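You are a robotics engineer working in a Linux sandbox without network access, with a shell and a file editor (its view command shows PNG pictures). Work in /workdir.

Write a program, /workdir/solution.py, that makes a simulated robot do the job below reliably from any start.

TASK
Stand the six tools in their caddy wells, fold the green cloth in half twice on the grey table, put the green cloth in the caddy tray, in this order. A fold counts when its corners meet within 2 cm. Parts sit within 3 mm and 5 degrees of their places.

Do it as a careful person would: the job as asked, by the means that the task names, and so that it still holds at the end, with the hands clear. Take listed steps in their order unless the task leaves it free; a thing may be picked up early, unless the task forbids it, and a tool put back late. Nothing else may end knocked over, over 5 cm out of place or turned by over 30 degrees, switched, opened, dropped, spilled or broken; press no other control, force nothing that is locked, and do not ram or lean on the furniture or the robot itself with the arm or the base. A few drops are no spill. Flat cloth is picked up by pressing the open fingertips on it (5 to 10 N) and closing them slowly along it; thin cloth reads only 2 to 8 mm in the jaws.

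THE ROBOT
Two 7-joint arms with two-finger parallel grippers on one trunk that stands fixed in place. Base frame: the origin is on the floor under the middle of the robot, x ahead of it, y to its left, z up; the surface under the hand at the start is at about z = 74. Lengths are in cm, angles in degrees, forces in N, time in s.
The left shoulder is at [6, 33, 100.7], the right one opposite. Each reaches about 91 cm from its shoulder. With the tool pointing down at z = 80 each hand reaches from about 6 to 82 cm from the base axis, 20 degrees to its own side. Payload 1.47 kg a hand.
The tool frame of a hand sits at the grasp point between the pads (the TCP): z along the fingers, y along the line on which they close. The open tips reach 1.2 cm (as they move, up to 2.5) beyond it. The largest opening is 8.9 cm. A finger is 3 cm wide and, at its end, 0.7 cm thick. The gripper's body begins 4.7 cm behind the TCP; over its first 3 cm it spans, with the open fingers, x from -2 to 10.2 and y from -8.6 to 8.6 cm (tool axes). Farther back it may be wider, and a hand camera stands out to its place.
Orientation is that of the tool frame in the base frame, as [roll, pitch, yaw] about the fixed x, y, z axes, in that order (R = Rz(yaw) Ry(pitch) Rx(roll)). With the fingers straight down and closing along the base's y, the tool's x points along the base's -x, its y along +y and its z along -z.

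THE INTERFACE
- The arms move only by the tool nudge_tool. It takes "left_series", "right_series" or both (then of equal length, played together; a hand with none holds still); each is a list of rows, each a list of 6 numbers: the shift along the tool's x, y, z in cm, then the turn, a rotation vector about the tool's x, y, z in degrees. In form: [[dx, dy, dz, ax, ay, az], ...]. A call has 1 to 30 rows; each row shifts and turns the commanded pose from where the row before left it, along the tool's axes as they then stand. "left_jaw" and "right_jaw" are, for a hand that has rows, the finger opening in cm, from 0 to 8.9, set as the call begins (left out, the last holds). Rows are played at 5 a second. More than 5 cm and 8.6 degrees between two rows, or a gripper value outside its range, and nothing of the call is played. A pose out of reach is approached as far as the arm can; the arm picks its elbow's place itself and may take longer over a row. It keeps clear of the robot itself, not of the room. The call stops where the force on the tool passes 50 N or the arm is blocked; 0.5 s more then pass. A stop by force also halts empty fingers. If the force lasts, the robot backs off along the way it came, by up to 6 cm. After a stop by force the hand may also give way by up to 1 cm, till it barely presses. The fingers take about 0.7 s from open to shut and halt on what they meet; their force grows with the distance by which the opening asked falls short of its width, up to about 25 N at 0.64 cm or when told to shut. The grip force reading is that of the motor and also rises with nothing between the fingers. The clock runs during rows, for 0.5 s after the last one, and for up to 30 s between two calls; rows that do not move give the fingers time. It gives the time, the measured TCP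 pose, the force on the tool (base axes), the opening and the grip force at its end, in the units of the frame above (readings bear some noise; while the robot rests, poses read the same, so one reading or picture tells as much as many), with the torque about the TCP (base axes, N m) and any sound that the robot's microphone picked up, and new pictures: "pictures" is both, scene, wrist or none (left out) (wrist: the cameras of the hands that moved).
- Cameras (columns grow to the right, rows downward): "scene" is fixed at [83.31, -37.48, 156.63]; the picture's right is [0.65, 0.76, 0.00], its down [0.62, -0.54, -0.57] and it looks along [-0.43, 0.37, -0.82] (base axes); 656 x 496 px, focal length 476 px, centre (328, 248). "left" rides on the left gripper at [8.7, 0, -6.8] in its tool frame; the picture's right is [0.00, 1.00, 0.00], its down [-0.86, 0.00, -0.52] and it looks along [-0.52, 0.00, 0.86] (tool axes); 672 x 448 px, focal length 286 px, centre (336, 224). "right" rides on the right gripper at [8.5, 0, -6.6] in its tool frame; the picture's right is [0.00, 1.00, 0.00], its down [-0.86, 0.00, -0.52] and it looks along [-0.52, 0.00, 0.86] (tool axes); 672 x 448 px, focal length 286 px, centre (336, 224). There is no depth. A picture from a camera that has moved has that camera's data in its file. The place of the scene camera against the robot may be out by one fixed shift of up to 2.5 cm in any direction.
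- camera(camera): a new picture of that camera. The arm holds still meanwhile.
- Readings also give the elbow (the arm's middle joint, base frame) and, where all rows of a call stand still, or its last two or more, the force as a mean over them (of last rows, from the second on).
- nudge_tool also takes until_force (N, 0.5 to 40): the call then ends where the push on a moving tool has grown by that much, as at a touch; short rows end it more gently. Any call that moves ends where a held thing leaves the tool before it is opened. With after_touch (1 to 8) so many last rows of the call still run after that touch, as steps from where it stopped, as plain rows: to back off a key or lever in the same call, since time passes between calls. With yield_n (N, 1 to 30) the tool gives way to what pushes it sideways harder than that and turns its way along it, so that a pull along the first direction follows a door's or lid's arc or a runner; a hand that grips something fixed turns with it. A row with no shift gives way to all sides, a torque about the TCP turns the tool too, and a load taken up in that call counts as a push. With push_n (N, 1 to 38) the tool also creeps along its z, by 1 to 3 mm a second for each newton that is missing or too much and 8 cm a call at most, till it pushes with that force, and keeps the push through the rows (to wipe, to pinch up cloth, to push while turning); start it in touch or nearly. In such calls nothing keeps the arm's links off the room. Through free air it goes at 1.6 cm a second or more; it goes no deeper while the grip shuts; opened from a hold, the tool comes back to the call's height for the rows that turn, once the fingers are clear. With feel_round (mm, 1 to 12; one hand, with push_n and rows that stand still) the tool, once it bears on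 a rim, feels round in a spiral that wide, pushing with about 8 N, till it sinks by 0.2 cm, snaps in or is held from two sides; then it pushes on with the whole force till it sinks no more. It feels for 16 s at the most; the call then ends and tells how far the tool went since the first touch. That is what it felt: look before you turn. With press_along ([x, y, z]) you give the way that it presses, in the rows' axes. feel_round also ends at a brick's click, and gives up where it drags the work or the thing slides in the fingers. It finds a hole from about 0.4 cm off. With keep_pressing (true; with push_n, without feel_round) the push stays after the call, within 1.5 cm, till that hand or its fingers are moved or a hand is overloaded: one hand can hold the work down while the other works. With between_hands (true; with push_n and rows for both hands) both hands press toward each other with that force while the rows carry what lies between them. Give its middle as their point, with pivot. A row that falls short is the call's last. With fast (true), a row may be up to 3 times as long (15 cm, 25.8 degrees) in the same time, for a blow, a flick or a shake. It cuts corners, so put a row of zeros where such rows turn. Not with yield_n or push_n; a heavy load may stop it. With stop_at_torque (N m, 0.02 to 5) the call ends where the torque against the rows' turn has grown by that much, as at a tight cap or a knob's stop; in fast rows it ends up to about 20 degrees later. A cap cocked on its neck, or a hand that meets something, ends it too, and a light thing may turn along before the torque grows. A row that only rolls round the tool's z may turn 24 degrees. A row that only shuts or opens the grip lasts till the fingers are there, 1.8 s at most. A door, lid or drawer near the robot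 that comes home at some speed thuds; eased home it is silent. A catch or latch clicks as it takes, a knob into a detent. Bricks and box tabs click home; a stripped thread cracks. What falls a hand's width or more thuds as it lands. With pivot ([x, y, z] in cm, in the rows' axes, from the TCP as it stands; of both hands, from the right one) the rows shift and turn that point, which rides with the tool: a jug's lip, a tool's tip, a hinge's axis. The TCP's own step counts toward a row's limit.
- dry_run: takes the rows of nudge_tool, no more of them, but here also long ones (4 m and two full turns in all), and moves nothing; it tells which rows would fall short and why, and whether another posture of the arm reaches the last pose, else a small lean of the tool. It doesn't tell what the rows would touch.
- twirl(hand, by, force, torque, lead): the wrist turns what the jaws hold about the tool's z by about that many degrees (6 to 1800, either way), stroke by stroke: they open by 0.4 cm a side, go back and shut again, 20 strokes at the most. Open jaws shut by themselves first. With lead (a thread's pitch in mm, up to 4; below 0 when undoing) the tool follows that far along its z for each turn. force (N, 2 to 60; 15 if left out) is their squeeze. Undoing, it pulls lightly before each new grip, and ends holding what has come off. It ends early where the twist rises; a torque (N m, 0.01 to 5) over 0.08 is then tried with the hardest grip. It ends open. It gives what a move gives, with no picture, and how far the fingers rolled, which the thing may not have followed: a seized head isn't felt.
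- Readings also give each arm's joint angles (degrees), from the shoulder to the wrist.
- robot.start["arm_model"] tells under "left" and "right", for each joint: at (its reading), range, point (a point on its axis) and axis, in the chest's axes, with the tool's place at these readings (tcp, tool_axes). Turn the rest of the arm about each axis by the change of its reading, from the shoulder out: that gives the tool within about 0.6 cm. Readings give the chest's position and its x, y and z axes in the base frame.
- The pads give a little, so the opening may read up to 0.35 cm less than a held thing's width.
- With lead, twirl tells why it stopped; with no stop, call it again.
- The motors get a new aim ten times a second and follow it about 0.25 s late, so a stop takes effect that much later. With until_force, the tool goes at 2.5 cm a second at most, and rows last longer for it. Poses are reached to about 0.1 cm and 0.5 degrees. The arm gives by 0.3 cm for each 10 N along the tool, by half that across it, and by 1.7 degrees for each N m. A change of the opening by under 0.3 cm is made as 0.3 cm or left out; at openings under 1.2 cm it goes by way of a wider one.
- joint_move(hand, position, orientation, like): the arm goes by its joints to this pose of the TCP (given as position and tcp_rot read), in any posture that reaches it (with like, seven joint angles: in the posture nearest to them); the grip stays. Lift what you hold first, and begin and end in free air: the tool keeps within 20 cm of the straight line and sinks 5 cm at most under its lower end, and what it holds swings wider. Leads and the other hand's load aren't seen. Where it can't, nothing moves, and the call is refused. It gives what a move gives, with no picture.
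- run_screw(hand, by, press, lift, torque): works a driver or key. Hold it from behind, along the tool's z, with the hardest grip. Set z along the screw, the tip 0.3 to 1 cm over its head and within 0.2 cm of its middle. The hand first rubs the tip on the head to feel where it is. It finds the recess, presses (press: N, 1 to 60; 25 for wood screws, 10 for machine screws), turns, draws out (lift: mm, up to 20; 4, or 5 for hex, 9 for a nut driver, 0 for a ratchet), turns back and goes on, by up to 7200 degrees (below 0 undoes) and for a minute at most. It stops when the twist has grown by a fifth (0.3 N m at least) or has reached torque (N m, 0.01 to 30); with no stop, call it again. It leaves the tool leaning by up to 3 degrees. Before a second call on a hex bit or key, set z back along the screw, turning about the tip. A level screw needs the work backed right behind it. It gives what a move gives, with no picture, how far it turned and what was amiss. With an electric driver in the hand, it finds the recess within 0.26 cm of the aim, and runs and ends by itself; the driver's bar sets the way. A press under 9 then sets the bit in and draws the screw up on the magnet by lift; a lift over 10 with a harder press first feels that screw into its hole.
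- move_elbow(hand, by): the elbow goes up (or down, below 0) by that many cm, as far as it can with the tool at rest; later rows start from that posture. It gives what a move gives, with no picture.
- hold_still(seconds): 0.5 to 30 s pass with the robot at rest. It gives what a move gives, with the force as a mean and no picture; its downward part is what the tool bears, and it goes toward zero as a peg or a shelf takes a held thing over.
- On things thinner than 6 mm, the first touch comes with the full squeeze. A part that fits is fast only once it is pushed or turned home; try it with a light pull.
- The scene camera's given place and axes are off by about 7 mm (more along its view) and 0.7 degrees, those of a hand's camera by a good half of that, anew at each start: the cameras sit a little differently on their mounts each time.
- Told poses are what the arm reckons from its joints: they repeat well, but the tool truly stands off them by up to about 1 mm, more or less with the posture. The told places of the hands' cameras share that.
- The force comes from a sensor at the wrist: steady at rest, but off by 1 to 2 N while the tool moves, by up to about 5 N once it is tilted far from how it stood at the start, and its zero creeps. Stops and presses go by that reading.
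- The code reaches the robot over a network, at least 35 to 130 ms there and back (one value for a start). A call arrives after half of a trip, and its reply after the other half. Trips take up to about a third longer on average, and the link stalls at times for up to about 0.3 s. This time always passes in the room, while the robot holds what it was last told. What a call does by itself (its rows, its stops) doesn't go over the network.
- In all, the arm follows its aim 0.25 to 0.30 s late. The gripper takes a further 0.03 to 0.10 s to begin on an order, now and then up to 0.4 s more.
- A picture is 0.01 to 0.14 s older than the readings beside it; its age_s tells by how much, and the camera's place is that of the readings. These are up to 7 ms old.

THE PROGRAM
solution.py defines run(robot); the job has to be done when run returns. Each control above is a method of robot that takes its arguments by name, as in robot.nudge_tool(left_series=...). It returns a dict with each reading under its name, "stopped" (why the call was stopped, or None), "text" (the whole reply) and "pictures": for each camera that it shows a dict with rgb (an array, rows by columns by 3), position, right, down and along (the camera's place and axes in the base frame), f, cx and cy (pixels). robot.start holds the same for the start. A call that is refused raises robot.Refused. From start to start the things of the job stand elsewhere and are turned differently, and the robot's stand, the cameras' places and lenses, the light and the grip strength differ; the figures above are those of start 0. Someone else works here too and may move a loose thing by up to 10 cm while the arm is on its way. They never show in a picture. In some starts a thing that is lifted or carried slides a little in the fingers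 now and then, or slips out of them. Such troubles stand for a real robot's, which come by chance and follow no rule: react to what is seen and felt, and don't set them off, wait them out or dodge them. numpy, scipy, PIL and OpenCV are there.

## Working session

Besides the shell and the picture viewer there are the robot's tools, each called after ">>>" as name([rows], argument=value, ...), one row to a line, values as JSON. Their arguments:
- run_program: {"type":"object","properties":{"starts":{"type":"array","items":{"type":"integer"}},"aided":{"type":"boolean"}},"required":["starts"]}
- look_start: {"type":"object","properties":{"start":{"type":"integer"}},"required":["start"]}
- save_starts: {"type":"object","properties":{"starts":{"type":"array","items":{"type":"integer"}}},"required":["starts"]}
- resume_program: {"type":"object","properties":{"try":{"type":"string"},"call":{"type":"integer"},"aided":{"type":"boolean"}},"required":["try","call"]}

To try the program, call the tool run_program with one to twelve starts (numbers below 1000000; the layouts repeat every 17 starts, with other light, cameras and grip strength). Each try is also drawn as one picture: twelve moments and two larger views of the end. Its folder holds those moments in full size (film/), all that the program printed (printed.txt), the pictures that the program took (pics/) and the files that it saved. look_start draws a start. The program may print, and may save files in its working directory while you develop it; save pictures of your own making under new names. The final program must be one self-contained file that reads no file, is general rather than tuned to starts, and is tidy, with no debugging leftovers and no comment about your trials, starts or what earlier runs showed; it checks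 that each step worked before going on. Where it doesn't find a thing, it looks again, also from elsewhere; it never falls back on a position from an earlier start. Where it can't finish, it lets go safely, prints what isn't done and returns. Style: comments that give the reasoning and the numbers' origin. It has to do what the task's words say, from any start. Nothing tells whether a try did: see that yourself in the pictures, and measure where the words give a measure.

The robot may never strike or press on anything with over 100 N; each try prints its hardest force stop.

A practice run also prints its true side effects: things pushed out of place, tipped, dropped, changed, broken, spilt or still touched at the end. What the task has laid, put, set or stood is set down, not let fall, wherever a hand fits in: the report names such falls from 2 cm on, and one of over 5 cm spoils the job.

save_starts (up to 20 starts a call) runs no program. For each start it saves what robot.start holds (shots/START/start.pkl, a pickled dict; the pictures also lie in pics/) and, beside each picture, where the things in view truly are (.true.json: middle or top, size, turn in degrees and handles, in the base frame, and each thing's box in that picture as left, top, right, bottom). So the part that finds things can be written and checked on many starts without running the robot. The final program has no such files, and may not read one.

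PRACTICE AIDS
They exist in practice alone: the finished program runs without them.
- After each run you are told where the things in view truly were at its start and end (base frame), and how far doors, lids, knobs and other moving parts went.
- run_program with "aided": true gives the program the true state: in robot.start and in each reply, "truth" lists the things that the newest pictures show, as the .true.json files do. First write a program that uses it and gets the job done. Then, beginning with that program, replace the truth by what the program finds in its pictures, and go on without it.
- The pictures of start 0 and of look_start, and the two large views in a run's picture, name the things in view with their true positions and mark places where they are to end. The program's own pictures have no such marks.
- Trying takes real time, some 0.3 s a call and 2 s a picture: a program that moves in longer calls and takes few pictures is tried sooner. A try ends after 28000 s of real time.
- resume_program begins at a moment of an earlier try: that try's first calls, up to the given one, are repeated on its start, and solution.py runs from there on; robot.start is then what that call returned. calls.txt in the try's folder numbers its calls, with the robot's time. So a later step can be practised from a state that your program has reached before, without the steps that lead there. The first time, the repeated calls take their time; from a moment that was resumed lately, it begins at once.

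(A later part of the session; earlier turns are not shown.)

```bash
cd /workdir && python3 dev/show.py 4 0.75 023_start13:7,10,13,26,29,32:s 023_start13:20,39 024_start13:9,12:s 024_start13:19; sed -n 1,32p runs/023_start13/log.txt | grep '#' | cut -c1-260
```

```text
11
  #1 nudge w1 t313.1 right_jaw=8.9  | r [35.79, -36.03, 111.99, -180.15, 18.0, 0.24] 3 F[0.1, 0.1, 0.0] g8.87 0.0 j7 27.6
  #2 nudge w4 t317.2 left_jaw=3.2 right_jaw=3.2  | l [55.17, -22.52, 77.08, 178.1, 10.19, -0.34] 17 F[-0.1, 0.1, -0.1] g3.03 0.0 j7 47.6 | r [53.5, -45.83, 77.05, -181.8, -0.21, -0.29] 17 F[0.3, 0.2, 0.5] g3.16 0.0 j7 21.1
  #3 nudge w6 t319.4 until_force=3 TOUCH | l [55.03, -22.65, 74.25, 178.01, 10.2, -0.26] 8 F[0.3, 0.8, 0.4] g3.03 0.2 j7 48.0 | r [53.61, -45.71, 74.25, -181.9, -0.11, -0.3] 8 F[0.1, 0.1, 0.0] g3.16 0.0 j7 23.3
  #4 nudge w7 t320.4 push_n=6  | l [55.21, -22.76, 74.22, 178.0, 10.29, -0.36] 2 F[-0.9, 1.6, 5.5] g3.03 0.3 j7 48.0 | r [53.71, -45.73, 74.13, -181.9, 0.09, -0.3] 2 F[-0.7, -0.1, 7.5] g3.2 0.3 j7 23.4
  #5 nudge w10 t321.6 push_n=6  | l [55.19, -23.86, 74.2, 178.0, 10.39, -0.36] 3 F[0.1, 2.2, 6.4] g3.09 0.5 j7 49.0 | r [53.75, -44.59, 74.16, -182.0, 0.29, -0.41] 3 F[0.2, -1.4, 5.4] g3.2 0.0 j7 25.2
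  #6 nudge w22 t327.1 push_n=6 left_jaw=0.0 right_jaw=0.0  | l [55.15, -23.98, 74.22, 177.91, 10.1, -0.27] 1 F[-0.9, 0.9, 5.7] g0.31 4.7 j7 48.9 | r [53.78, -44.45, 74.17, -181.8, -0.01, -0.3] 1 F[-0.6, 0.0, 6.1] g0.41 8.7 j7 24.9
  #7 nudge w25 t327.9   | r [53.79, -44.45, 74.17, -181.8, -0.01, -0.3] 1 F[-0.5, 0.1, 5.8] g0.41 8.8 j7 24.9
  #8 nudge w38 t332.3   | l [30.05, -19.74, 108.49, 170.1, 0.02, 0.1] 19 F[0.5, -0.7, -0.3] g0.27 3.1 j7 54.3 | r [29.78, -40.04, 108.7, -178.3, 0.3, 0.11] 19 F[0.2, 0.8, -0.1] g0.2 3.6 j7 21.0
  #9 nudge w43 t333.7 until_force=1.5 TOUCH | r [29.74, -40.81, 108.67, -178.4, 0.3, 0.11] 30 F[0.2, 2.0, 0.0] g0.27 5.5 j7 19.9
  #10 nudge w46 t334.4   | r [29.79, -40.86, 108.7, -178.4, 0.3, 0.11] 1 F[-0.1, 1.6, 0.2] g0.31 6.0 j7 19.8
  #11 nudge w53 t336.1   | l [26.0, -21.81, 105.45, 170.1, -0.08, 0.12] 5 F[0.7, -0.3, -0.7] g0.27 2.9 j7 59.1 | r [25.96, -42.15, 105.49, -177.9, -0.41, 0.19] 5 F[0.3, 0.6, 0.2] g0.2 4.0 j7 19.0
  #12 nudge w69 t340.8   | l [59.57, -22.06, 74.77, 169.7, 11.16, -11.62] 20 F[0.1, 0.2, -0.1] g0.27 2.6 j7 32.7 | r [59.68, -42.16, 74.66, -178.0, 0.01, -0.2] 20 F[-0.1, 0.3, 0.6] g0.2 4.1 j7 24.3
  #13 nudge w73 t341.6   | r [59.65, -42.18, 74.68, -178.0, 0.01, -0.2] 1 F[-0.1, 0.3, 0.4] g0.2 2.8 j7 24.3
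  #14 nudge w78 t342.8 until_force=1.5 TOUCH | l [59.5, -22.04, 74.43, 169.7, 11.26, -11.63] 3 F[0.2, 0.0, 0.8] g0.27 3.1 j7 32.7 | r [59.68, -42.15, 74.51, -178.0, 0.01, -0.2] 3 F[0.3, 0.4, 1.2] g0.2 2.8 j7 24.4
  #15 nudge w81 t343.5 push_n=3  | l [59.51, -22.05, 74.41, 169.7, 11.26, -11.63] 1 F[0.1, 0.2, 1.6] g0.27 3.0 j7 32.7 | r [59.67, -42.15, 74.52, -178.0, 0.01, -0.2] 1 F[0.3, 0.5, 1.2] g0.2 2.9 j7 24.4
  #16 nudge w86 t344.7 push_n=3 left_jaw=3.2 right_jaw=3.2  | l [59.55, -22.12, 74.61, 169.69, 11.36, -11.65] 1 F[0.3, -0.1, 3.7] g3.2 0.1 j7 32.8 | r [59.62, -42.23, 74.43, -178.0, 0.01, -0.2] 1 F[0.1, 0.3, 0.5] g3.2 0.1 j7 24.4
  #17 nudge w92 t346.3 push_n=2  | l [60.48, -19.61, 74.35, 169.68, 11.24, -11.73] 5 F[-0.4, -1.6, 1.4] g3.2 0.1 j7 30.2 | r [60.63, -44.69, 74.17, -178.0, 0.0, -0.1] 5 F[0.3, 1.0, 1.6] g3.2 0.5 j7 21.1
  #18 nudge w96 t347.6   | l [60.5, -19.53, 78.97, 169.7, 11.26, -11.63] 4 F[0.4, 0.6, -0.5] g3.16 0.2 j7 30.4 | r [60.61, -44.75, 78.93, -178.0, 0.11, -0.2] 4 F[0.1, 0.1, 0.1] g3.2 0.0 j7 19.3
  #19 nudge w100 t351.4   | l [33.9, 13.9, 102.06, 90.1, 0.1, -0.3] 16 F[-0.1, 0.4, -0.2] g3.16 0.0 j7 -53.1
  #20 nudge w104 t354.8 right_jaw=8.9  | r [38.42, -32.0, 111.97, -179.98, 18.2, 0.1] 14 F[0.3, 0.0, -0.1] g8.87 0.1 j7 35.3
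  #21 nudge w108 t358.5 left_jaw=3.2 right_jaw=3.2  | l [29.58, -21.17, 76.83, 1.4, -0.11, 0.5] 15 F[-0.3, 0.4, 0.0] g3.16 0.0 j7 -108.0 | r [30.33, -44.35, 76.96, -178.3, -0.21, 0.19] 15 F[0.3, 0.2, 0.1] g3.16 0.2 j7 24.0
```

View /workdir/viz/a.png

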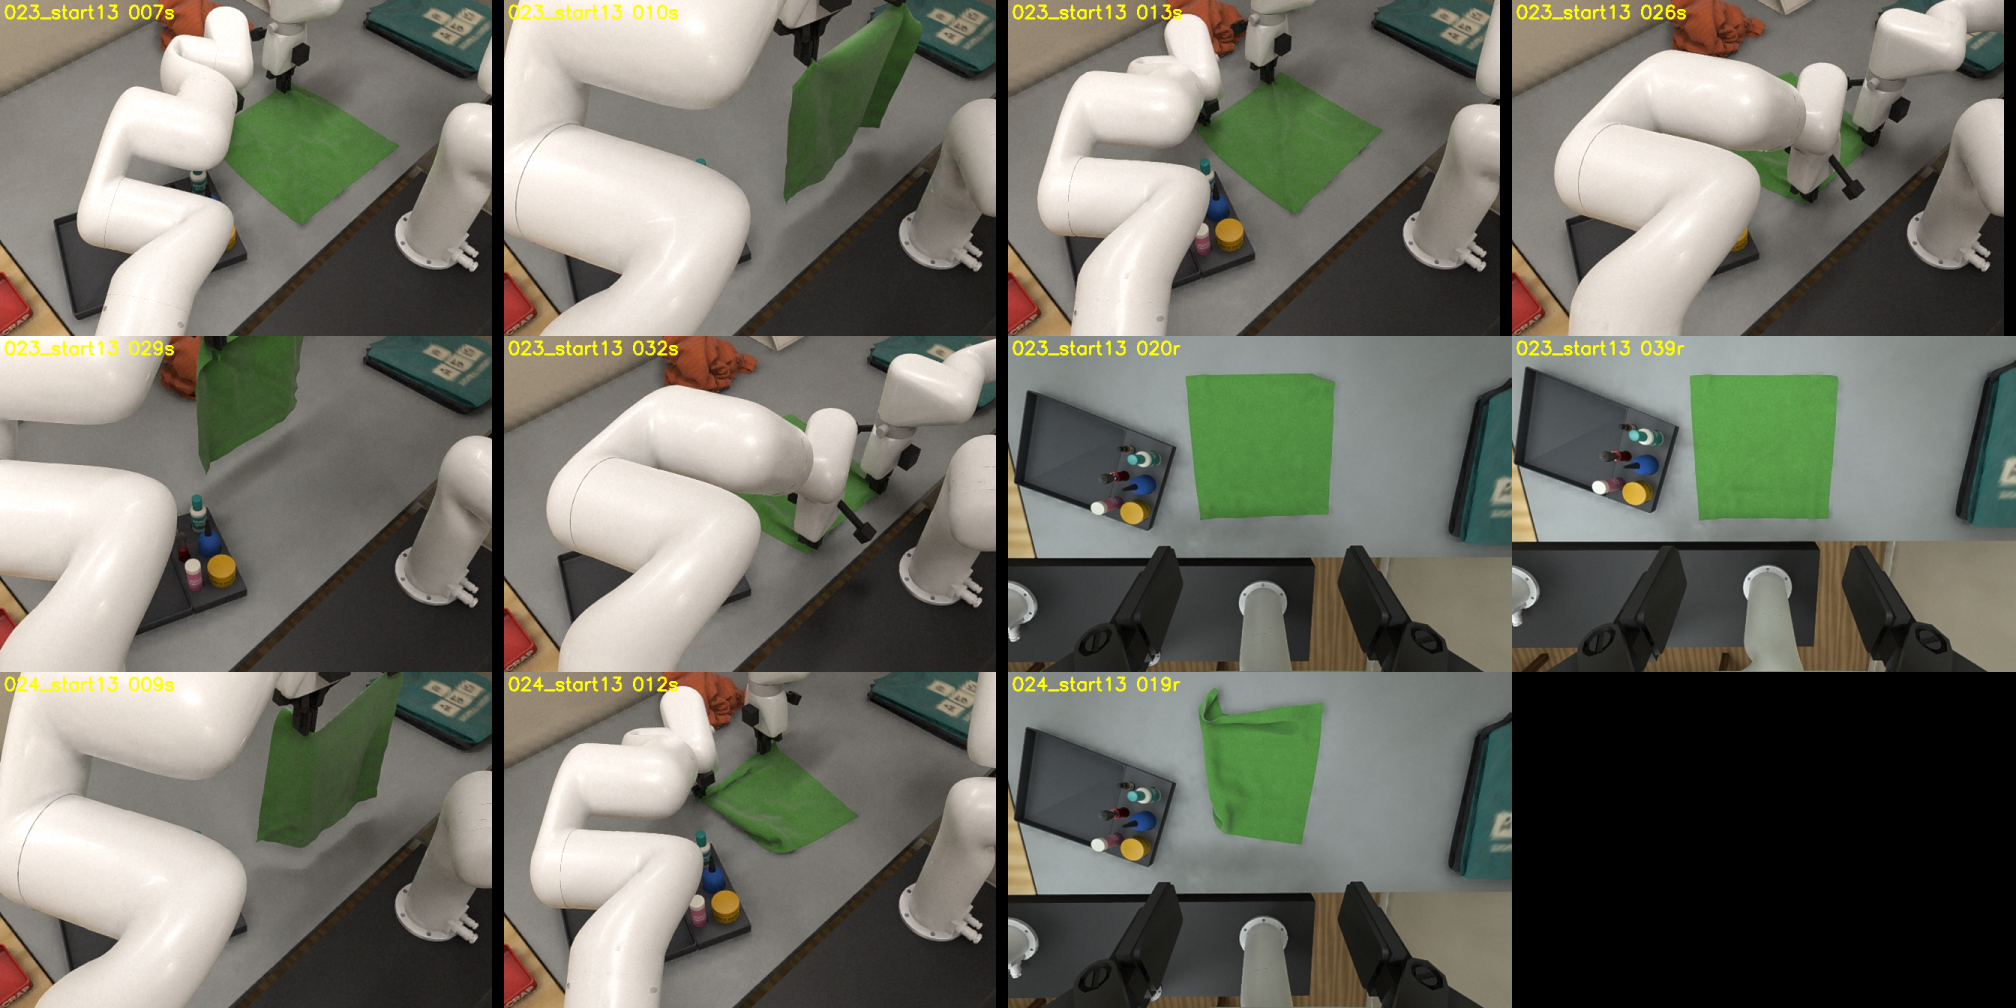

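```bash
cd /workdir && ls && wc -l src/*.py && cat src/cloth_do.py
```

```text
dev
pics
runs
shots
solution.py
src
start0
viz
  157 src/caddy.py
  393 src/cloth_do.py
  146 src/cloth_see.py
  224 src/motion.py
  225 src/tool_do.py
  179 src/tool_see.py
  110 src/view.py
  101 src/work.py
 1535 total


# ---------------------------------------------------------------------------
# Spreading the cloth, folding it and putting it in the tray
#
# Cloth that hangs and is then laid down with a drag lies flat, and its own
# corners trail. So the heap is lifted by two tips and laid, then by the corners
# that trailed, till it's open. It's folded in the same way: lifted by its
# middle line, the halves hang together and their corners trail together.
# ---------------------------------------------------------------------------

AHEAD = np.array([1.0, 0.0])
RIGHT = np.array([0.0, -1.0])
LAY_YAWS = {"left": (10, 170), "right": (-320, -160)}  # the cameras keep off the caddy and off each other
STAND_BY = pose((34, 14), 102, 90)
LAYER = 0.12  # one pinched layer opens the fingers by 0.14 to 0.3 cm, two by about 0.5
STEPS = 30


class ClothWork:
    def __init__(self, place):
        self.place, self.arms = place, place.arms
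        self.chance = np.random.default_rng(0)
        self.held = set()
        self.folds, self.fold_way = 0, RIGHT  # the folds made so far, and the way that the last one faces
        self.laid_at = None                   # the x at which the hands last let the spread cloth go
        self.widest, self.luck = 0.0, 0.0
        corners = place.caddy.corners()
        rim = np.vstack([np.linspace(a, b, 20) for a, b in zip(corners, np.roll(corners, 1, axis=0))])
        self.balls = np.vstack([np.c_[on_level(rim, RIM - 0.5), np.full(len(rim), 0.5)]]
                               + [tool.balls() for tool in place.tools if tool.foot is not None])

        # The cloth is laid to the right of a line that passes the caddy. The left hand goes
        # along that line, leaning over the caddy where its arm is too short.
        self.start = max(place.table.near + 4.5, 26)
        self.line = min(corners[:, 1].min() - 6.5, -14)
        while min(hand_clearance(in_reach("left", pose((x, self.line), TABLE + 1, yaw)), 3, self.balls)
                  for x in self.start + np.arange(0, 36, 2) for yaw in (10, 90, 170)) < 1.5:
            self.line -= 0.5
        self.where = np.array([45.0, self.line - 14])
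        log('work area', self.start, self.line)  # DEV

    # Looking

    def look(self):
        """The cloth's outline from straight above, by the right hand's camera; whole, if that can be had."""
        place = self.place
        z = (112.0, 104.0, 98.0)[self.folds]
        elsewhere = [(45, self.line - 20), place.caddy.middle, (62, self.line - 20), (42, self.line - 45)]
        for attempt in range(6):
            outside = place.caddy.outside(self.where)
            if outside < 6 or self.where[1] > -12:
                place.park("left")
            elif self.arms.pose("left")[1] < STAND_BY[1] - 3:
                place.go(left=place.way_to("left", STAND_BY))
            view = place.look("right", aimed(on_level(self.where, TABLE), z, -180, tilt=18, off=17))
            outline = Outline(view, (TABLE if outside > 0 else FLOOR) + 0.12 * 2 ** self.folds)
            if outline.area > 40:
                self.where = outline.middle
                if outline.whole or attempt >= 2:
                    return outline
                z = min(z + 6, 118)
            elif elsewhere:
                self.where, z = np.array(elsewhere.pop(0)), 114
        raise GiveUp("I can't find the cloth")

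    # Taking hold and letting go

    def pinch_pose(self, hand, point, closing, opening, partner=None, level=TABLE):
        """The best pose for a pinch at the point that closes along the heading: its merit, and the pose.

        Out of easy reach the hand leans, but only about the closing line, so that
        both fingers bear on the cloth; they do so with their inner corners then.
        """
        side = towards(closing + 90)
        side *= np.sign(side @ (point - SHOULDER[hand][:2]))
        options = []
        for turn in (90, -90):
            yaw, room = free_yaw(hand, point, closing + turn)
            for lean in range(0, 26, 2):
                p = pose(point + 1.3 * min(lean / 6, 1) * side, level, yaw, lean * side)
                if reach_left_over(hand, p) > 1:
                    break
            merit = -0.08 * lean - 0.15 * max(40 - room, 0) - 0.004 * abs(yaw - np.clip(yaw, *LAY_YAWS[hand]))
            merit -= 10 * max(0.8 - hand_clearance(p, opening, self.balls), 0)
            merit -= 5 * max(1 - reach_left_over(hand, p), 0) + 5 * max(1 - self.place.table.inside(point), 0)
            if partner is not None:
                # Neither the camera nor the forearm may come near the other hand.
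                merit -= 0.4 * max(19 - dist(point - 8 * towards(yaw), partner), 0)
                arm = np.linspace(SHOULDER[hand][:2], point, 20)
                merit -= 0.7 * max(15 - np.linalg.norm(arm - partner, axis=1).min(), 0)
            options.append((merit, p))
        return max(options, key=lambda option: option[0])

    def corner_pose(self, hand, corner, partner):
        """A pinch just inside a corner, best with its crease nearly along the line that halves the corner.

        A crease across the tip stays in the cloth as a dog-ear, so such a pinch is set deeper.
        """
        options = []
        for turn in (25, -25, 0, 45, -45, 70, -70, 90):
            depth = np.clip(0.6 + 1.9 / np.tan(np.radians(corner.angle / 2)), 2.7 + abs(turn) / 60, 4.3)
            point = corner.point + depth * corner.inward
            merit, p = self.pinch_pose(hand, point, heading(corner.inward) + 90 + turn, 3.5, partner)
            options.append((merit - 1.5 * ((abs(turn) - 20) / 70) ** 2, p))
        return max(options, key=lambda option: option[0])

    def holds(self, hand, layers=1):
        """Whether the fingers have that many layers; empty ones shut further, or don't squeeze."""
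        return self.arms.gap(hand) > LAYER * (2 * layers - 1) and self.arms.reading[hand + "_grip_force"] > 1.5

    def pinch(self, poses, before, attempts=((3.5, 6), (4.2, 10)), layers=1):
        """Pinch the cloth at the poses (by hand), if it still lies as the outline `before` shows it.

        Each attempt is an opening and a push.
        """
        place, arms = self.place, self.arms
        place.go(**{hand: [in_reach(hand, p, 1) for p in place.way_to(hand, at_height(poses[hand], TABLE + 11))]
                    for hand in poses}, jaw=attempts[0][0], rest=1, look=True)
        for hand, p in poses.items():
            log('  same', hand, before.agreement(Outline(place.view(hand), before.z), p[:2]))  # DEV
            if before.agreement(Outline(place.view(hand), before.z), p[:2]) < 0.75:
                raise Setback("the cloth isn't where it was")
        DEV_pinch(self, poses)  # DEV
        for opening, push in attempts:
            over = {hand: at_height(p, p[2] + 2.5) for hand, p in poses.items()}
            arms.move(**over, jaw=opening, step=1.5, until_force=4)
            if any(dist(arms.pose(hand)[:2], p[:2]) > 0.6 or arms.pose(hand)[2] > p[2] + 3 for hand, p in over.items()):
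                raise Setback("a hand doesn't get to the cloth")
            arms.move(**{hand: at_height(p, p[2] - 0.5) for hand, p in poses.items()}, step=0.45, until_force=3)
            arms.stay(poses, 2, push_n=push)
            arms.stay(poses, 1, jaw=0, push_n=push)
            self.held |= set(poses)
            log('  GRIP', opening, push, *[arms.gap(hand) for hand in poses])  # DEV
            missed = {hand: p for hand, p in poses.items() if not self.holds(hand, layers)}
            if missed:
                # Opened on the cloth, the fingers spread out again what they've gathered.
                arms.stay(missed, 1, jaw=opening, push_n=push)
                self.held -= set(missed)
            arms.move(**{hand: at_height(arms.pose(hand), p[2] + 1.5) for hand, p in poses.items()}, step=1)
            poses = missed
            if not missed:
                return
        raise Setback("the fingers missed the cloth")

    def carry(self, **move):
        """A move with the cloth in the fingers."""
        self.place.go(**move)
        if any(self.arms.gap(hand) < 0.09 for hand in self.held):
            raise Setback("the cloth slipped out")

    def release(self, way=np.zeros(2), opening=3.0):
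        """Open, draw the fingers off the cloth along `way`, and rise."""
        poses = {hand: self.arms.pose(hand) for hand in self.held}
        if poses:
            self.arms.stay(poses, jaw=opening)
            self.held = set()
            self.arms.move(**{hand: [in_reach(hand, pose(p[:2] + share * way, p[2] + rise, p[3], p[4:]), 1)
                                     for share, rise in ((1, 0.2), (1.5, 4))] for hand, p in poses.items()}, step=1.5)

    def put_down(self):
        """After a setback: set down what is still held, so that it doesn't fall, and let go."""
        arms, ways = self.arms, {}
        for hand in self.held:
            p = arms.pose(hand)
            if p[2] > TABLE + 4 and arms.gap(hand) > 0.09:
                xy = (self.start + 14, min(p[1], self.line - 3 - 15 * (hand == "right")))
                high = TABLE + 44 if self.place.caddy.outside(p[:2]) < 4 else p[2]
                ways[hand] = [in_reach(hand, pose(*way, p[3])) for way in ((p, high), (xy, high), (xy, TABLE + 2))]
                self.where = np.array(xy)
        if len(ways) == 1 and OTHER[next(iter(ways))] in self.held:
            empty = OTHER[next(iter(ways))]
            arms.move(**{empty: self.place.way_to(empty, PARKED[empty])})
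        if ways:
            arms.move(**ways, step=3)
        self.release()

    # Spreading

    def lift_side_by_side(self, x, z, spare):
        """Bring the hands up onto the line across at x, `spare` closer together; returns their yaws."""
        left, right = self.arms.pose("left"), self.arms.pose("right")
        apart, turn = dist(left[:2], right[:2]), wrap(-90 - heading(right[:2] - left[:2]))
        yaws = [np.clip(p[3] + turn, *LAY_YAWS[hand]) for hand, p in zip(HANDS, (left, right))]
        ways = {"left": [], "right": []}
        for share, rise in ((0, 0.3), (0.25, 0.7), (0.5, 1), (0.75, 1), (1, 1)):
            xy = left[:2] + share * ((x, self.line) - left[:2])
            reach = max(apart - spare, min(apart, 20)) * towards(-90 - (1 - share) * turn)
            for hand, p, yaw, point in zip(HANDS, (left, right), yaws, (xy, xy + reach)):
                ways[hand].append(in_reach(hand, pose(point, p[2] + rise * (z - p[2]), p[3] + share * (yaw - p[3]))))
        self.carry(**ways, step=3, rest=1)
        return yaws

    def stretch_and_lay(self, way):
        """Hang the cloth taut between the hands and lay it away from the robot (way 1) or toward it (-1)."""
        arms = self.arms
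        yaws = self.lift_side_by_side(self.start + (4 if way > 0 else 22), TABLE + 35, spare=2)
        wide = arms.pose("right")
        wide[1] = self.line - 44
        arms.move(right=wide, step=0.5, until_force=2)
        apart = dist(arms.pose("left")[:3], arms.pose("right")[:3]) - 0.5
        log('STRETCH', apart, arms.gap('left'), arms.gap('right'), way)  # DEV
        # Held along a side (27 cm apart) it hangs 30 cm deep, held across (38 cm) 22 cm. Then it
        # will lie as a triangle, and the left hand has to get at its corner again.
        hang = np.interp(apart, (31, 38), (30, 23))
        way = -1 if apart > 33 else way
        first = self.start + (hang + 4) * (way < 0)
        path = [(0, hang + 2), (3, hang - 1), (hang / 2 + 4, hang / 2 - 1), (hang + 1.5, 1.6), (hang + 4, 0.9)]
        ways = {hand: [in_reach(hand, pose((first + way * on, y), TABLE + z, yaw)) for on, z in path]
                for hand, y, yaw in zip(HANDS, (self.line, self.line - apart), yaws)}
        self.carry(**{hand: poses[0] for hand, poses in ways.items()}, step=3, rest=2)
        self.carry(**{hand: poses[1:] for hand, poses in ways.items()}, step=2.5)
        self.release(way * AHEAD)
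        self.laid_at = first + way * (hang + 4)
        self.where = np.array([self.laid_at - way * hang / 2, self.line - apart / 2])

    def was_held(self, point):
        return self.laid_at is not None and abs(point[0] - self.laid_at) < 6

    def best_pair(self, outline):
        """The poses at the two tips that promise most, and the way to lay the cloth from them."""
        options = []
        for a, b in itertools.permutations(outline.corners, 2):
            apart = dist(a.point, b.point)
            if apart > 19 and -140 < heading(b.point - a.point) < 20:
                left_merit, left = self.corner_pose("left", a, b.point)
                right_merit, right = self.corner_pose("right", b, a.point)
                if min(left_merit, right_merit) > -4:
                    # Best are the two ends of one side; a tip that was held last may be only a fold.
                    whole_side = np.exp(-((apart - CLOTH) / 2) ** 2 - (outline.bulge(a, b) / 2) ** 2)
                    merit = left_merit + right_merit + 3 * whole_side + 0.15 * min(apart, 2 * CLOTH - apart)
                    merit -= sum(min(tip.doubt, 3) + self.was_held(tip.point) for tip in (a, b))
                    # Held by a whole side, it's laid the same way up, else that side stays turned over.
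                    beyond = (outline.points.mean(axis=0) - a.point) @ across(b.point - a.point) > 0
                    log('  pair', a.point, b.point, np.array([apart, left_merit, right_merit, a.doubt, b.doubt, whole_side, merit]))  # DEV
                    options.append((merit + self.luck * self.chance.normal(), {"left": left, "right": right},
                                    -1 if whole_side > 0.2 and beyond else 1))
        return max(options, key=lambda option: option[0], default=(0, None, 0))[1:]

    def fetch(self, outline):
        """With the right hand alone, lift the cloth and lay it out to the right from where the left can reach."""
        options = []
        for edge in outline.points[::15]:
            inward = unit(outline.middle - edge)
            point = edge + 3 * inward
            level = self.place.caddy.level(point)
            if outline.covers(point) and all(self.place.caddy.level(point + 3 * way) == level
                                             for way in towards(np.arange(0, 360, 45)).T):
                options.append(self.pinch_pose("right", point, heading(inward) + 90, 4.2, level=level))
        merit, p = max(options, key=lambda option: option[0] + self.chance.normal(), default=(-9, None))
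        if merit < -4:
            raise GiveUp("I can't get at the cloth")
        self.pinch({"right": p}, outline)
        start, yaw = np.array([self.start + 6, self.line - 2]), np.clip(p[3], *LAY_YAWS["right"])
        self.carry(right=[in_reach("right", at_height(p, TABLE + 46)), pose(start, TABLE + 46, yaw)], step=3, rest=2)
        self.carry(right=[pose(start, TABLE + 36, yaw), pose(start + 36 * RIGHT, TABLE + 1.5, yaw)], step=3)
        self.where, self.laid_at = start + 18 * RIGHT, None
        self.release(RIGHT)

    def spread(self, outline):
        """Lay the cloth out once more."""
        # Lays that open it no further may keep the same fold in it, so then the choice is varied.
        self.luck = 0.0 if outline.area > self.widest + 30 else self.luck + 0.3
        self.widest = max(self.widest, outline.area)
        poses, way = self.best_pair(outline)
        if poses is None or self.luck > 1.6 or self.place.caddy.outside(outline.points).min() < -3:
            self.widest = 0.0
            self.fetch(outline)
        else:
            self.pinch(poses, outline)
            self.stretch_and_lay(way)

    def drag(self, outline, shift):
        """Slide the flat cloth over the table by the edge that leads."""
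        way = unit(shift)
        edge = outline.points[np.argmin(np.abs(wrap(heading((outline.points - outline.middle).T) - heading(way))))]
        merit, p = self.pinch_pose("right", edge - 2.5 * way, heading(way) + 90, 3.5)
        if merit < -4:
            return self.spread(outline)
        self.pinch({"right": p}, outline)
        self.carry(right=pose(p[:2] + shift + 1.5 * way, TABLE + 0.8, p[3], p[4:]), step=1.5)
        self.where, self.laid_at = outline.middle + shift, self.laid_at and self.laid_at + shift[0]
        self.release(way)

    # Folding

    def middle_line(self, outline):
        """The middles of the left and right sides, if the cloth lies open.

        Ripples shorten a side, and they lie where it was held: so it's measured from the end that trailed.
        """
        if outline.area < 0.92 * CLOTH ** 2:
            return None
        box, ends = outline.box(RIGHT), []
        log('  square', np.array([heading(box.way), box.length, box.width, box.misfit]), *DEV_square(self, box.middle, box.way))  # DEV
        if max(abs(box.length - CLOTH), abs(box.width - CLOTH)) > 1.3 or box.misfit > 2.5:
            return None
        for side in (-1, 1):
            near, far = (box.edge(1, end, side * (box.length / 2 - 7), 4.5, side * box.length / 2) for end in (-1, 1))
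            short = CLOTH - (far - near)
            log('   side', np.array([near, far, short]))  # DEV
            if abs(short) > 2:
                return None
            along = (near + far) / 2 + 0.3
            along += 0.45 * short * sum(end * self.was_held(box.to_base((0, end * box.width / 2))) for end in (-1, 1))
            ends.append(box.to_base((box.edge(0, side, along, 2.5), along)))
        return ends

    def lay_fold(self, ends, way, yaws):
        """Lay the hanging halves along `way`, so that the hands end at `ends`, and let go.

        They hang 14.5 cm; an 8 cm drag draws both straight, and the lean tips the fold over forward.
        """
        path = ((-22.5, 17.5, 0), (-20.5, 14.5, 0), (-13.5, 11.5, 0), (-2, 1.8, 20), (0, 0.8, 20))
        ways = {hand: [in_reach(hand, pose(xy + on * way, TABLE + z, yaws[hand], -lean * way)) for on, z, lean in path]
                for hand, xy in ends.items()}
        self.carry(**{hand: poses[0] for hand, poses in ways.items()}, step=3, rest=2)
        self.carry(**{hand: poses[1:] for hand, poses in ways.items()}, step=2)
        self.release(2.5 * way, opening=1.5)
        self.where, self.laid_at = np.mean(list(ends.values()), axis=0) - 7 * way, None
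        self.folds, self.fold_way = self.folds + 1, way

    def fold_once(self, outline, ends):
        """Both hands lift the middle line by its ends."""
        line = unit(ends[1] - ends[0])
        merits, poses = zip(*(self.pinch_pose(hand, end + 1.3 * inward, heading(line) + 90, 3, other)
                              for hand, end, other, inward in zip(HANDS, ends, ends[::-1], (line, -line))))
        log('  fold merits', merits)  # DEV
        if min(merits) < -2.5:
            return self.drag(outline, (self.start + 14, self.line) - ends[0])
        self.pinch(dict(zip(HANDS, poses)), outline, ((3, 6), (3.6, 10)))
        apart = dist(self.arms.pose("left")[:2], self.arms.pose("right")[:2]) - 0.2
        x = self.start + 9
        yaws = self.lift_side_by_side(x + 22.5, TABLE + 17.5, spare=0.2)
        self.lay_fold({"left": np.array([x, self.line]), "right": np.array([x, self.line - apart])},
                      -AHEAD, dict(zip(HANDS, yaws)))

    def fold_again(self, outline, box):
        """The doubled cloth is stiff enough to hang square from one pinch in its middle."""
        way = across(box.way)
        p = self.pinch_pose("right", box.middle, heading(way), 5)[1]
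        self.pinch({"right": p}, outline, DOUBLE, layers=2)
        self.carry(right=at_height(p, TABLE + 17.5), step=2)
        way *= np.sign(way @ RIGHT)
        self.lay_fold({"right": box.middle + 13 * way}, way, {"right": p[3]})

    def put_in_tray(self, outline, box):
        """Lift the folded cloth by the middle of its last fold and lay it in the tray."""
        place, caddy = self.place, self.place.caddy
        tray = caddy.to_base(TRAY_MIDDLE)
        grip = self.pinch_pose("right", box.to_base((box.length / 2 - 1.2, 0)), heading(box.way), 4)[1]
        # It's drawn in over a wall, which turns its lower edge back as the table would.
        path = ((-12.5, 19), (-12.5, 15.6), (-6, 13.5), (4.5, 2.6), (6.6, 1.1))
        options = []
        for drawn, turn in itertools.product(caddy.yaw + np.array([0, 90, 180]), (90, -90)):
            yaw, room = free_yaw("right", tray, drawn + turn)
            poses = [in_reach("right", pose(tray + on * towards(drawn), FLOOR + z, yaw)) for on, z in path]
            clearance = min(hand_clearance(p, 2.5, self.balls) for p in poses)
            merit = 3 * min(clearance, 1) + 0.05 * min(room, 60) - 0.1 * max(np.linalg.norm(p[4:]) for p in poses)
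            options.append((merit - 0.003 * abs(yaw - grip[3]), poses, towards(drawn)))
        _, poses, way = max(options, key=lambda option: option[0])
        place.park("left")
        self.pinch({"right": grip}, outline, ((4, 6), (5, 10)), layers=2)
        high = CLEAR + CLOTH / 2
        self.carry(right=[at_height(grip, high), in_reach("right", at_height(poses[0], high)), poses[0]],
                   step=2.5, turn=5, rest=2, look=True)
        self.carry(right=poses[1:], step=1.5, look=True)
        self.release(opening=2.5)
        self.where, self.fold_way = tray, way

    def run(self):
        for _ in range(STEPS):
            try:
                outline = self.look()
                box = outline.box(self.fold_way)
                log('== %s' % ('spread', 'fold1', 'fold2')[self.folds], round(outline.area), *[np.array([box.length, box.width, box.misfit]), DEV_meet(self), self.place.caddy.to_own(box.middle)][:3 * self.folds], self.arms.robot.n)  # DEV
                if self.folds == 2 and self.place.caddy.outside(box.middle) < 0:  # DEV
                    return  # DEV
                if self.folds and (box.misfit > 2.5 or box.length > 18):
                    raise GiveUp('bad fold')  # DEV
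                    self.folds = 0
                if self.folds == 2:
                    self.put_in_tray(outline, box)
                elif self.folds == 1:
                    self.fold_again(outline, box)
                elif (ends := self.middle_line(outline)) is not None:
                    self.fold_once(outline, ends)
                else:
                    self.spread(outline)
            except Setback as setback:
                log('SETBACK', setback)  # DEV
                self.put_down()
        raise GiveUp("the cloth won't lie as it should")
```

```bash
cd /workdir && cat src/motion.py src/work.py
```

```text
import itertools

import cv2
import numpy as np
from scipy import ndimage
from scipy.optimize import least_squares, minimize
from scipy.spatial.transform import Rotation

# ---------------------------------------------------------------------------
# Moving the hands
#
# A pose is [x, y, z, yaw, lean_x, lean_y]: the place of the shut fingertips,
# the hand's turn about the vertical (0: camera toward the robot, fingers
# closing along y) and the degrees by which the fingers point toward +x and +y.
# ---------------------------------------------------------------------------

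HANDS = ("left", "right")
SHOULDER = {"left": np.array([6.0, 33.0, 100.7]), "right": np.array([6.0, -33.0, 100.7])}
SIDE = {"left": 1, "right": -1}
OTHER = {"left": "right", "right": "left"}
TIP = 2.5    # the shut fingertips lie this far beyond the TCP
OPEN = 8.9   # the largest opening


class Setback(Exception):
    """An attempt failed; it's worth a new look and another one."""


class GiveUp(Exception):
    """A step can't be finished; the text says why."""


def unit(v):
    v = np.asarray(v, float)
    return v / (np.linalg.norm(v) + 1e-12)


def heading(v):
    return np.degrees(np.arctan2(v[1], v[0]))


def towards(degrees):
    return np.array([np.cos(np.radians(degrees)), np.sin(np.radians(degrees))])


def across(v):
    """v turned a quarter to the left."""
    return np.array([-v[1], v[0]])


def wrap(degrees, period=360.0):
    return (degrees + period / 2) % period - period / 2


def dist(a, b):
    return float(np.linalg.norm(np.asarray(a) - np.asarray(b)))


def pose(xy, z, yaw, lean=(0.0, 0.0)):
    return np.array([xy[0], xy[1], z, yaw, lean[0], lean[1]], float)


def at_height(p, z):
    return pose(p, z, p[3], p[4:])


def axes(p):
    """The tool's axes (columns) at a pose."""
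    lean = Rotation.from_rotvec([p[5], -p[4], 0.0], degrees=True)
    return (lean * Rotation.from_euler("z", p[3], degrees=True)).as_matrix() @ np.diag([-1.0, 1.0, -1.0])


def reach_left_over(hand, p):
    """How much farther (cm) the arm could stretch at this pose.

    From the arm model: the wrist joint lies 24.7 cm behind the TCP and 7.6 cm
    off the tool's axis, and comes at most 64.9 cm from the shoulder.
    """
    z = axes(p)[:, 2]
    to_shoulder = SHOULDER[hand] - (p[:3] - (TIP + 24.7) * z)
    along = to_shoulder @ z
    return 64.9 - np.hypot(along, np.linalg.norm(to_shoulder - along * z) - 7.6)


def free_yaw(hand, xy, yaw):
    """The yaw, give or take full turns, as the last joint can do it, and its room (degrees).

    That joint is at its stop where the camera points back along the arm.
    """
    arm = heading(np.asarray(xy[:2]) - SHOULDER[hand][:2])
    turn = (SIDE[hand] * (yaw - arm)) % 360
    return arm + SIDE[hand] * turn, 180 - abs(turn - 180)


def in_reach(hand, p, spare=2.5):
    """The pose, leant away from the shoulder no more than the arm needs to get there."""
    outward = unit(p[:2] - SHOULDER[hand][:2])
    for lean in range(0, 42, 2):
        q = pose(p, p[2], p[3], p[4:] + lean * outward)
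        if reach_left_over(hand, q) >= spare:
            break
    return q


def finger_tips(opening):
    """How far the fingertips lie beyond the TCP: the fingers swing back as they open."""
    return np.interp(opening, (2, 4, 6, OPEN), (TIP, 2.4, 2.1, 1.2))


def hand_boxes(opening):
    """Boxes round one half of the hand, in tool axes from the shut fingertips: (least, most).

    Finger, its root, its knuckle, the body with the camera, and the wrist.
    """
    half, tip = opening / 2, finger_tips(opening) - TIP
    return np.array([[(-1.5, half, -7), (1.5, half + 1.3, tip)],
                     [(-1.7, half, -7), (1.7, half + 2.5, tip - 3.6)],
                     [(-2.0, half, -7), (2.0, half + 4.1, tip - 5.2)],
                     [(-2.0, 0, -30), (10.2, 5.0, -7)],
                     [(-5.0, 0, -30), (5.0, 5.0, -10)]])


def hand_clearance(p, opening, balls):
    """The least distance from the hand to the balls (x, y, z, radius)."""
    local = (balls[:, :3] - p[:3]) @ axes(p)
    local[:, 1] = np.abs(local[:, 1])
    boxes = hand_boxes(opening)[:, :, None]
    outside = np.maximum(np.maximum(boxes[:, 0] - local, local - boxes[:, 1]), 0)
    return np.min(np.linalg.norm(outside, axis=2) - balls[:, 3], initial=9.0)


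def aimed(target, z, yaw, tilt=0.0, off=14.0):
    """The pose, with the fingertips at z, whose camera sees the target `off` degrees from the tool's axis."""
    p = pose((0, 0), z, yaw, -tilt * towards(yaw))
    camera = axes(p) @ (8.6, 0, -6.7 - TIP)
    ray = axes(p) @ (-np.sin(np.radians(off)), 0, np.cos(np.radians(off)))
    p[:2] = np.asarray(target[:2]) - camera[:2] - ray[:2] * (target[2] - z - camera[2]) / ray[2]
    return p


class Arms:
    """Both arms, moved by poses in the base frame."""

    def __init__(self, robot):
        self.robot = robot
        self.reading = robot.start

    def call(self, control, **arguments):
        self.reading = getattr(self.robot, control)(**arguments)
        return self.reading

    def tool_axes(self, hand):
        return Rotation.from_euler("xyz", self.reading[hand + "_tcp_rot"], degrees=True).as_matrix()

    def tcp(self, hand):
        return np.array(self.reading[hand + "_position"], float)

    def gap(self, hand):
        return self.reading[hand + "_finger_gap"]

    def force(self, hand):
        return np.array(self.reading[hand + "_force"], float)

    def pose(self, hand):
        R = self.tool_axes(hand)
        lean = unit(R[:2, 2]) * np.degrees(np.arccos(np.clip(-R[2, 2], -1, 1)))
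        upright = Rotation.from_rotvec([-lean[1], lean[0], 0.0], degrees=True).as_matrix() @ R
        # The last joint reads 180 less than the hand's turn against the arm, which tells the full turns.
        tip = self.tcp(hand) + TIP * R[:, 2]
        arm = heading(tip[:2] - SHOULDER[hand][:2])
        rough = arm + SIDE[hand] * (self.reading[hand + "_joint angles"][6] + 180)
        return pose(tip, tip[2], rough + wrap(heading(-upright[:2, 0]) - rough), lean)

    def move(self, step=4.0, turn=8.0, jaw=None, rest=0, look=False, **options):
        """Take the hands (left=, right=: a pose or a list of poses) along their ways together.

        A row is at most `step` cm and `turn` degrees long; `rest` rows stand
        still at the end. Returns whether the move ran to its end.
        """
        ways = {h: np.vstack([self.pose(h), options.pop(h)]) for h in HANDS if h in options}
        legs = np.max([self._leg_rows(way, step, turn) for way in ways.values()], axis=0)
        marks = np.r_[0.0, np.cumsum(np.maximum(legs, 1e-3))]
        count = int(np.ceil(marks[-1]))
        times = np.linspace(0, marks[-1], count + 1)
        if step > 1.5 and "until_force" not in options:
            # A short first and last row keep held things from swinging and the arm from lagging.
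            count += 1
            times = np.r_[0.0, (np.arange(1, count) - 0.5) / (count - 1), 1.0] * marks[-1]
        rows = {}
        for hand, way in ways.items():
            poses = np.column_stack([np.interp(times, marks, column) for column in way.T])
            rows[hand] = [self._row(a, b) for a, b in zip(poses, poses[1:])] + [[0.0] * 6] * rest
        for first in range(0, count + rest, 30):
            arguments = dict(options)
            for hand in rows:
                arguments[hand + "_series"] = rows[hand][first:first + 30]
                opening = jaw.get(hand) if isinstance(jaw, dict) else jaw
                if opening is not None and first == 0:
                    arguments[hand + "_jaw"] = float(opening)
            if look and first + 30 >= count + rest:
                arguments["pictures"] = "wrist"
            if self.call("nudge_tool", **arguments)["stopped"]:
                return False
        return True

    def stay(self, hands, rows=1, jaw=None, **options):
        """Rows that stand still: for the fingers, for pressing or for a mean of the force."""
        for hand in hands:
            options[hand + "_series"] = [[0.0] * 6] * rows
            if jaw is not None:
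                options[hand + "_jaw"] = float(jaw)
        return not self.call("nudge_tool", **options)["stopped"]

    @staticmethod
    def _leg_rows(way, step, turn):
        change = np.diff(way, axis=0)
        angle = np.abs(change[:, 3]) + np.linalg.norm(change[:, 4:], axis=1)
        return np.maximum(np.linalg.norm(change[:, :3], axis=1) / step, angle / turn)

    @staticmethod
    def _row(a, b):
        Ra, Rb = axes(a), axes(b)
        shift = Ra.T @ ((b[:3] - TIP * Rb[:, 2]) - (a[:3] - TIP * Ra[:, 2]))
        return [float(v) for v in np.r_[shift, Rotation.from_matrix(Ra.T @ Rb).as_rotvec(degrees=True)]]


# ---------------------------------------------------------------------------
# The workplace: what is known of the things, and how to look at them
# ---------------------------------------------------------------------------

CLEAR = 88.0  # fingertips at this height pass over the tallest tool (85.2) and any heap of cloth
PARKED = {"left": pose((30, 45), 104, 120), "right": pose((33, -47), 104, -150)}


class Workplace:
    def __init__(self, robot):
        self.arms = Arms(robot)
        self.mount = {hand: np.zeros(6) for hand in HANDS}
        self.table = Table()
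        self.caddy = None
        self.tools = the_tools()

    def go(self, **move):
        """A move that is meant to touch nothing."""
        if not self.arms.move(**move):
            raise Setback(self.arms.reading["stopped"])
        for hand in HANDS:
            if hand in move and dist(self.arms.pose(hand)[:3], np.atleast_2d(move[hand])[-1, :3]) > 2.5:
                raise Setback(f"the {hand} arm doesn't get there")

    def way_to(self, hand, p):
        """The way to a pose: up, over and down."""
        here = self.arms.pose(hand)
        if dist(here[:2], p[:2]) < 1.5 and abs(here[3] - p[3]) < 10:
            return [p]
        return [at_height(here, max(here[2], CLEAR)), at_height(p, max(p[2], CLEAR)), p]

    def park(self, hand):
        if dist(self.arms.pose(hand)[:3], PARKED[hand][:3]) > 3:
            self.go(**{hand: self.way_to(hand, PARKED[hand])})

    def view(self, hand):
        """The picture that the hand's camera took at the end of the last move."""
        view = View(self.arms.reading["pictures"][hand], self.mount[hand])
        view.hide_fingers(self.arms.pose(hand)[:3], self.arms.tool_axes(hand), self.arms.gap(hand))
        return view

    def look(self, hand, p, jaw=OPEN):
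        self.go(**{hand: self.way_to(hand, in_reach(hand, p))}, jaw=jaw, rest=1, look=True)
        return self.view(hand)

    def find_caddy(self):
        """Look for the caddy, first where the left hand works best, then round that."""
        self.park("right")
        for target in ((46, 7), (46, -12), (46, 26), (62, 7), (34, 7), (46, 7)):
            view = self.look("left", aimed((*target, RIM), 109, 180, tilt=14))
            score, caddy = spot_caddy(view)
            log('spot', score, caddy and caddy.place)  # DEV
            if score > 0.42:
                self.caddy = caddy
                self.table.add(view, caddy)
                return
        raise GiveUp("I can't find the caddy")

    def calibrate(self, hand):
        """Find how the camera sits on the hand, from the caddy's edges as seen from all round.

        Its told place is off by more than the 1 mm of play that a tool has in its well.
        """
        for _ in range(4):
            self.park(OTHER[hand])
            wells = on_level(self.caddy.to_base((0, 7)), RIM)
            arm = heading(wells[:2] - SHOULDER[hand][:2])
            views, edges, caddies = [], [], []
            for turn, z, tilt, aside in ((70, 92, 0, 0), (180, 101, 20, 7), (180, 92, 0, -7), (290, 92, 0, 0)):
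                yaw = arm + SIDE[hand] * turn
                view = self.look(hand, aimed(wells + on_level(aside * towards(yaw + 90), 0), z, yaw, tilt))
                score, caddy = spot_caddy(view, self.caddy)
                if score < 0.3:
                    break
                self.table.add(view, caddy)
                caddy, found, _ = trace_caddy(view, caddy, np.zeros(6), 2.0)
                views.append(view), edges.append(found), caddies.append(caddy)
            else:
                caddy, mount, share = fit_caddy(views, edges, caddies[-1], np.zeros(6), 2.0)
                log('calibrated', hand, caddy.place, mount, share, self.table.near, self.table.left)  # DEV
                # Under half of the edges fit if the caddy was moved between the views.
                if share > 0.45:
                    self.caddy, self.mount[hand] = caddy, mount
                    return
            self.find_caddy()
        raise GiveUp("I can't see the caddy's edges well enough")

    def follow_caddy(self, hand, views):
        """Where the views show the caddy, if it's still near its known place."""
        mount, caddy = self.mount[hand], self.caddy
        for _ in range(2):
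            traced = [trace_caddy(view, caddy, mount, 0.01) for view in views]
            caddy, _, share = fit_caddy(views, [edges for _, edges, _ in traced], traced[0][0], mount, 0.01)
            score = np.mean([edge_score(view, caddy) for view in views])
            log('follow', caddy.place, share, score)  # DEV
            if share > 0.4 and score > 0.35:
                return caddy
            caddy = spot_caddy(views[0])[1] or self.caddy
        return None
```

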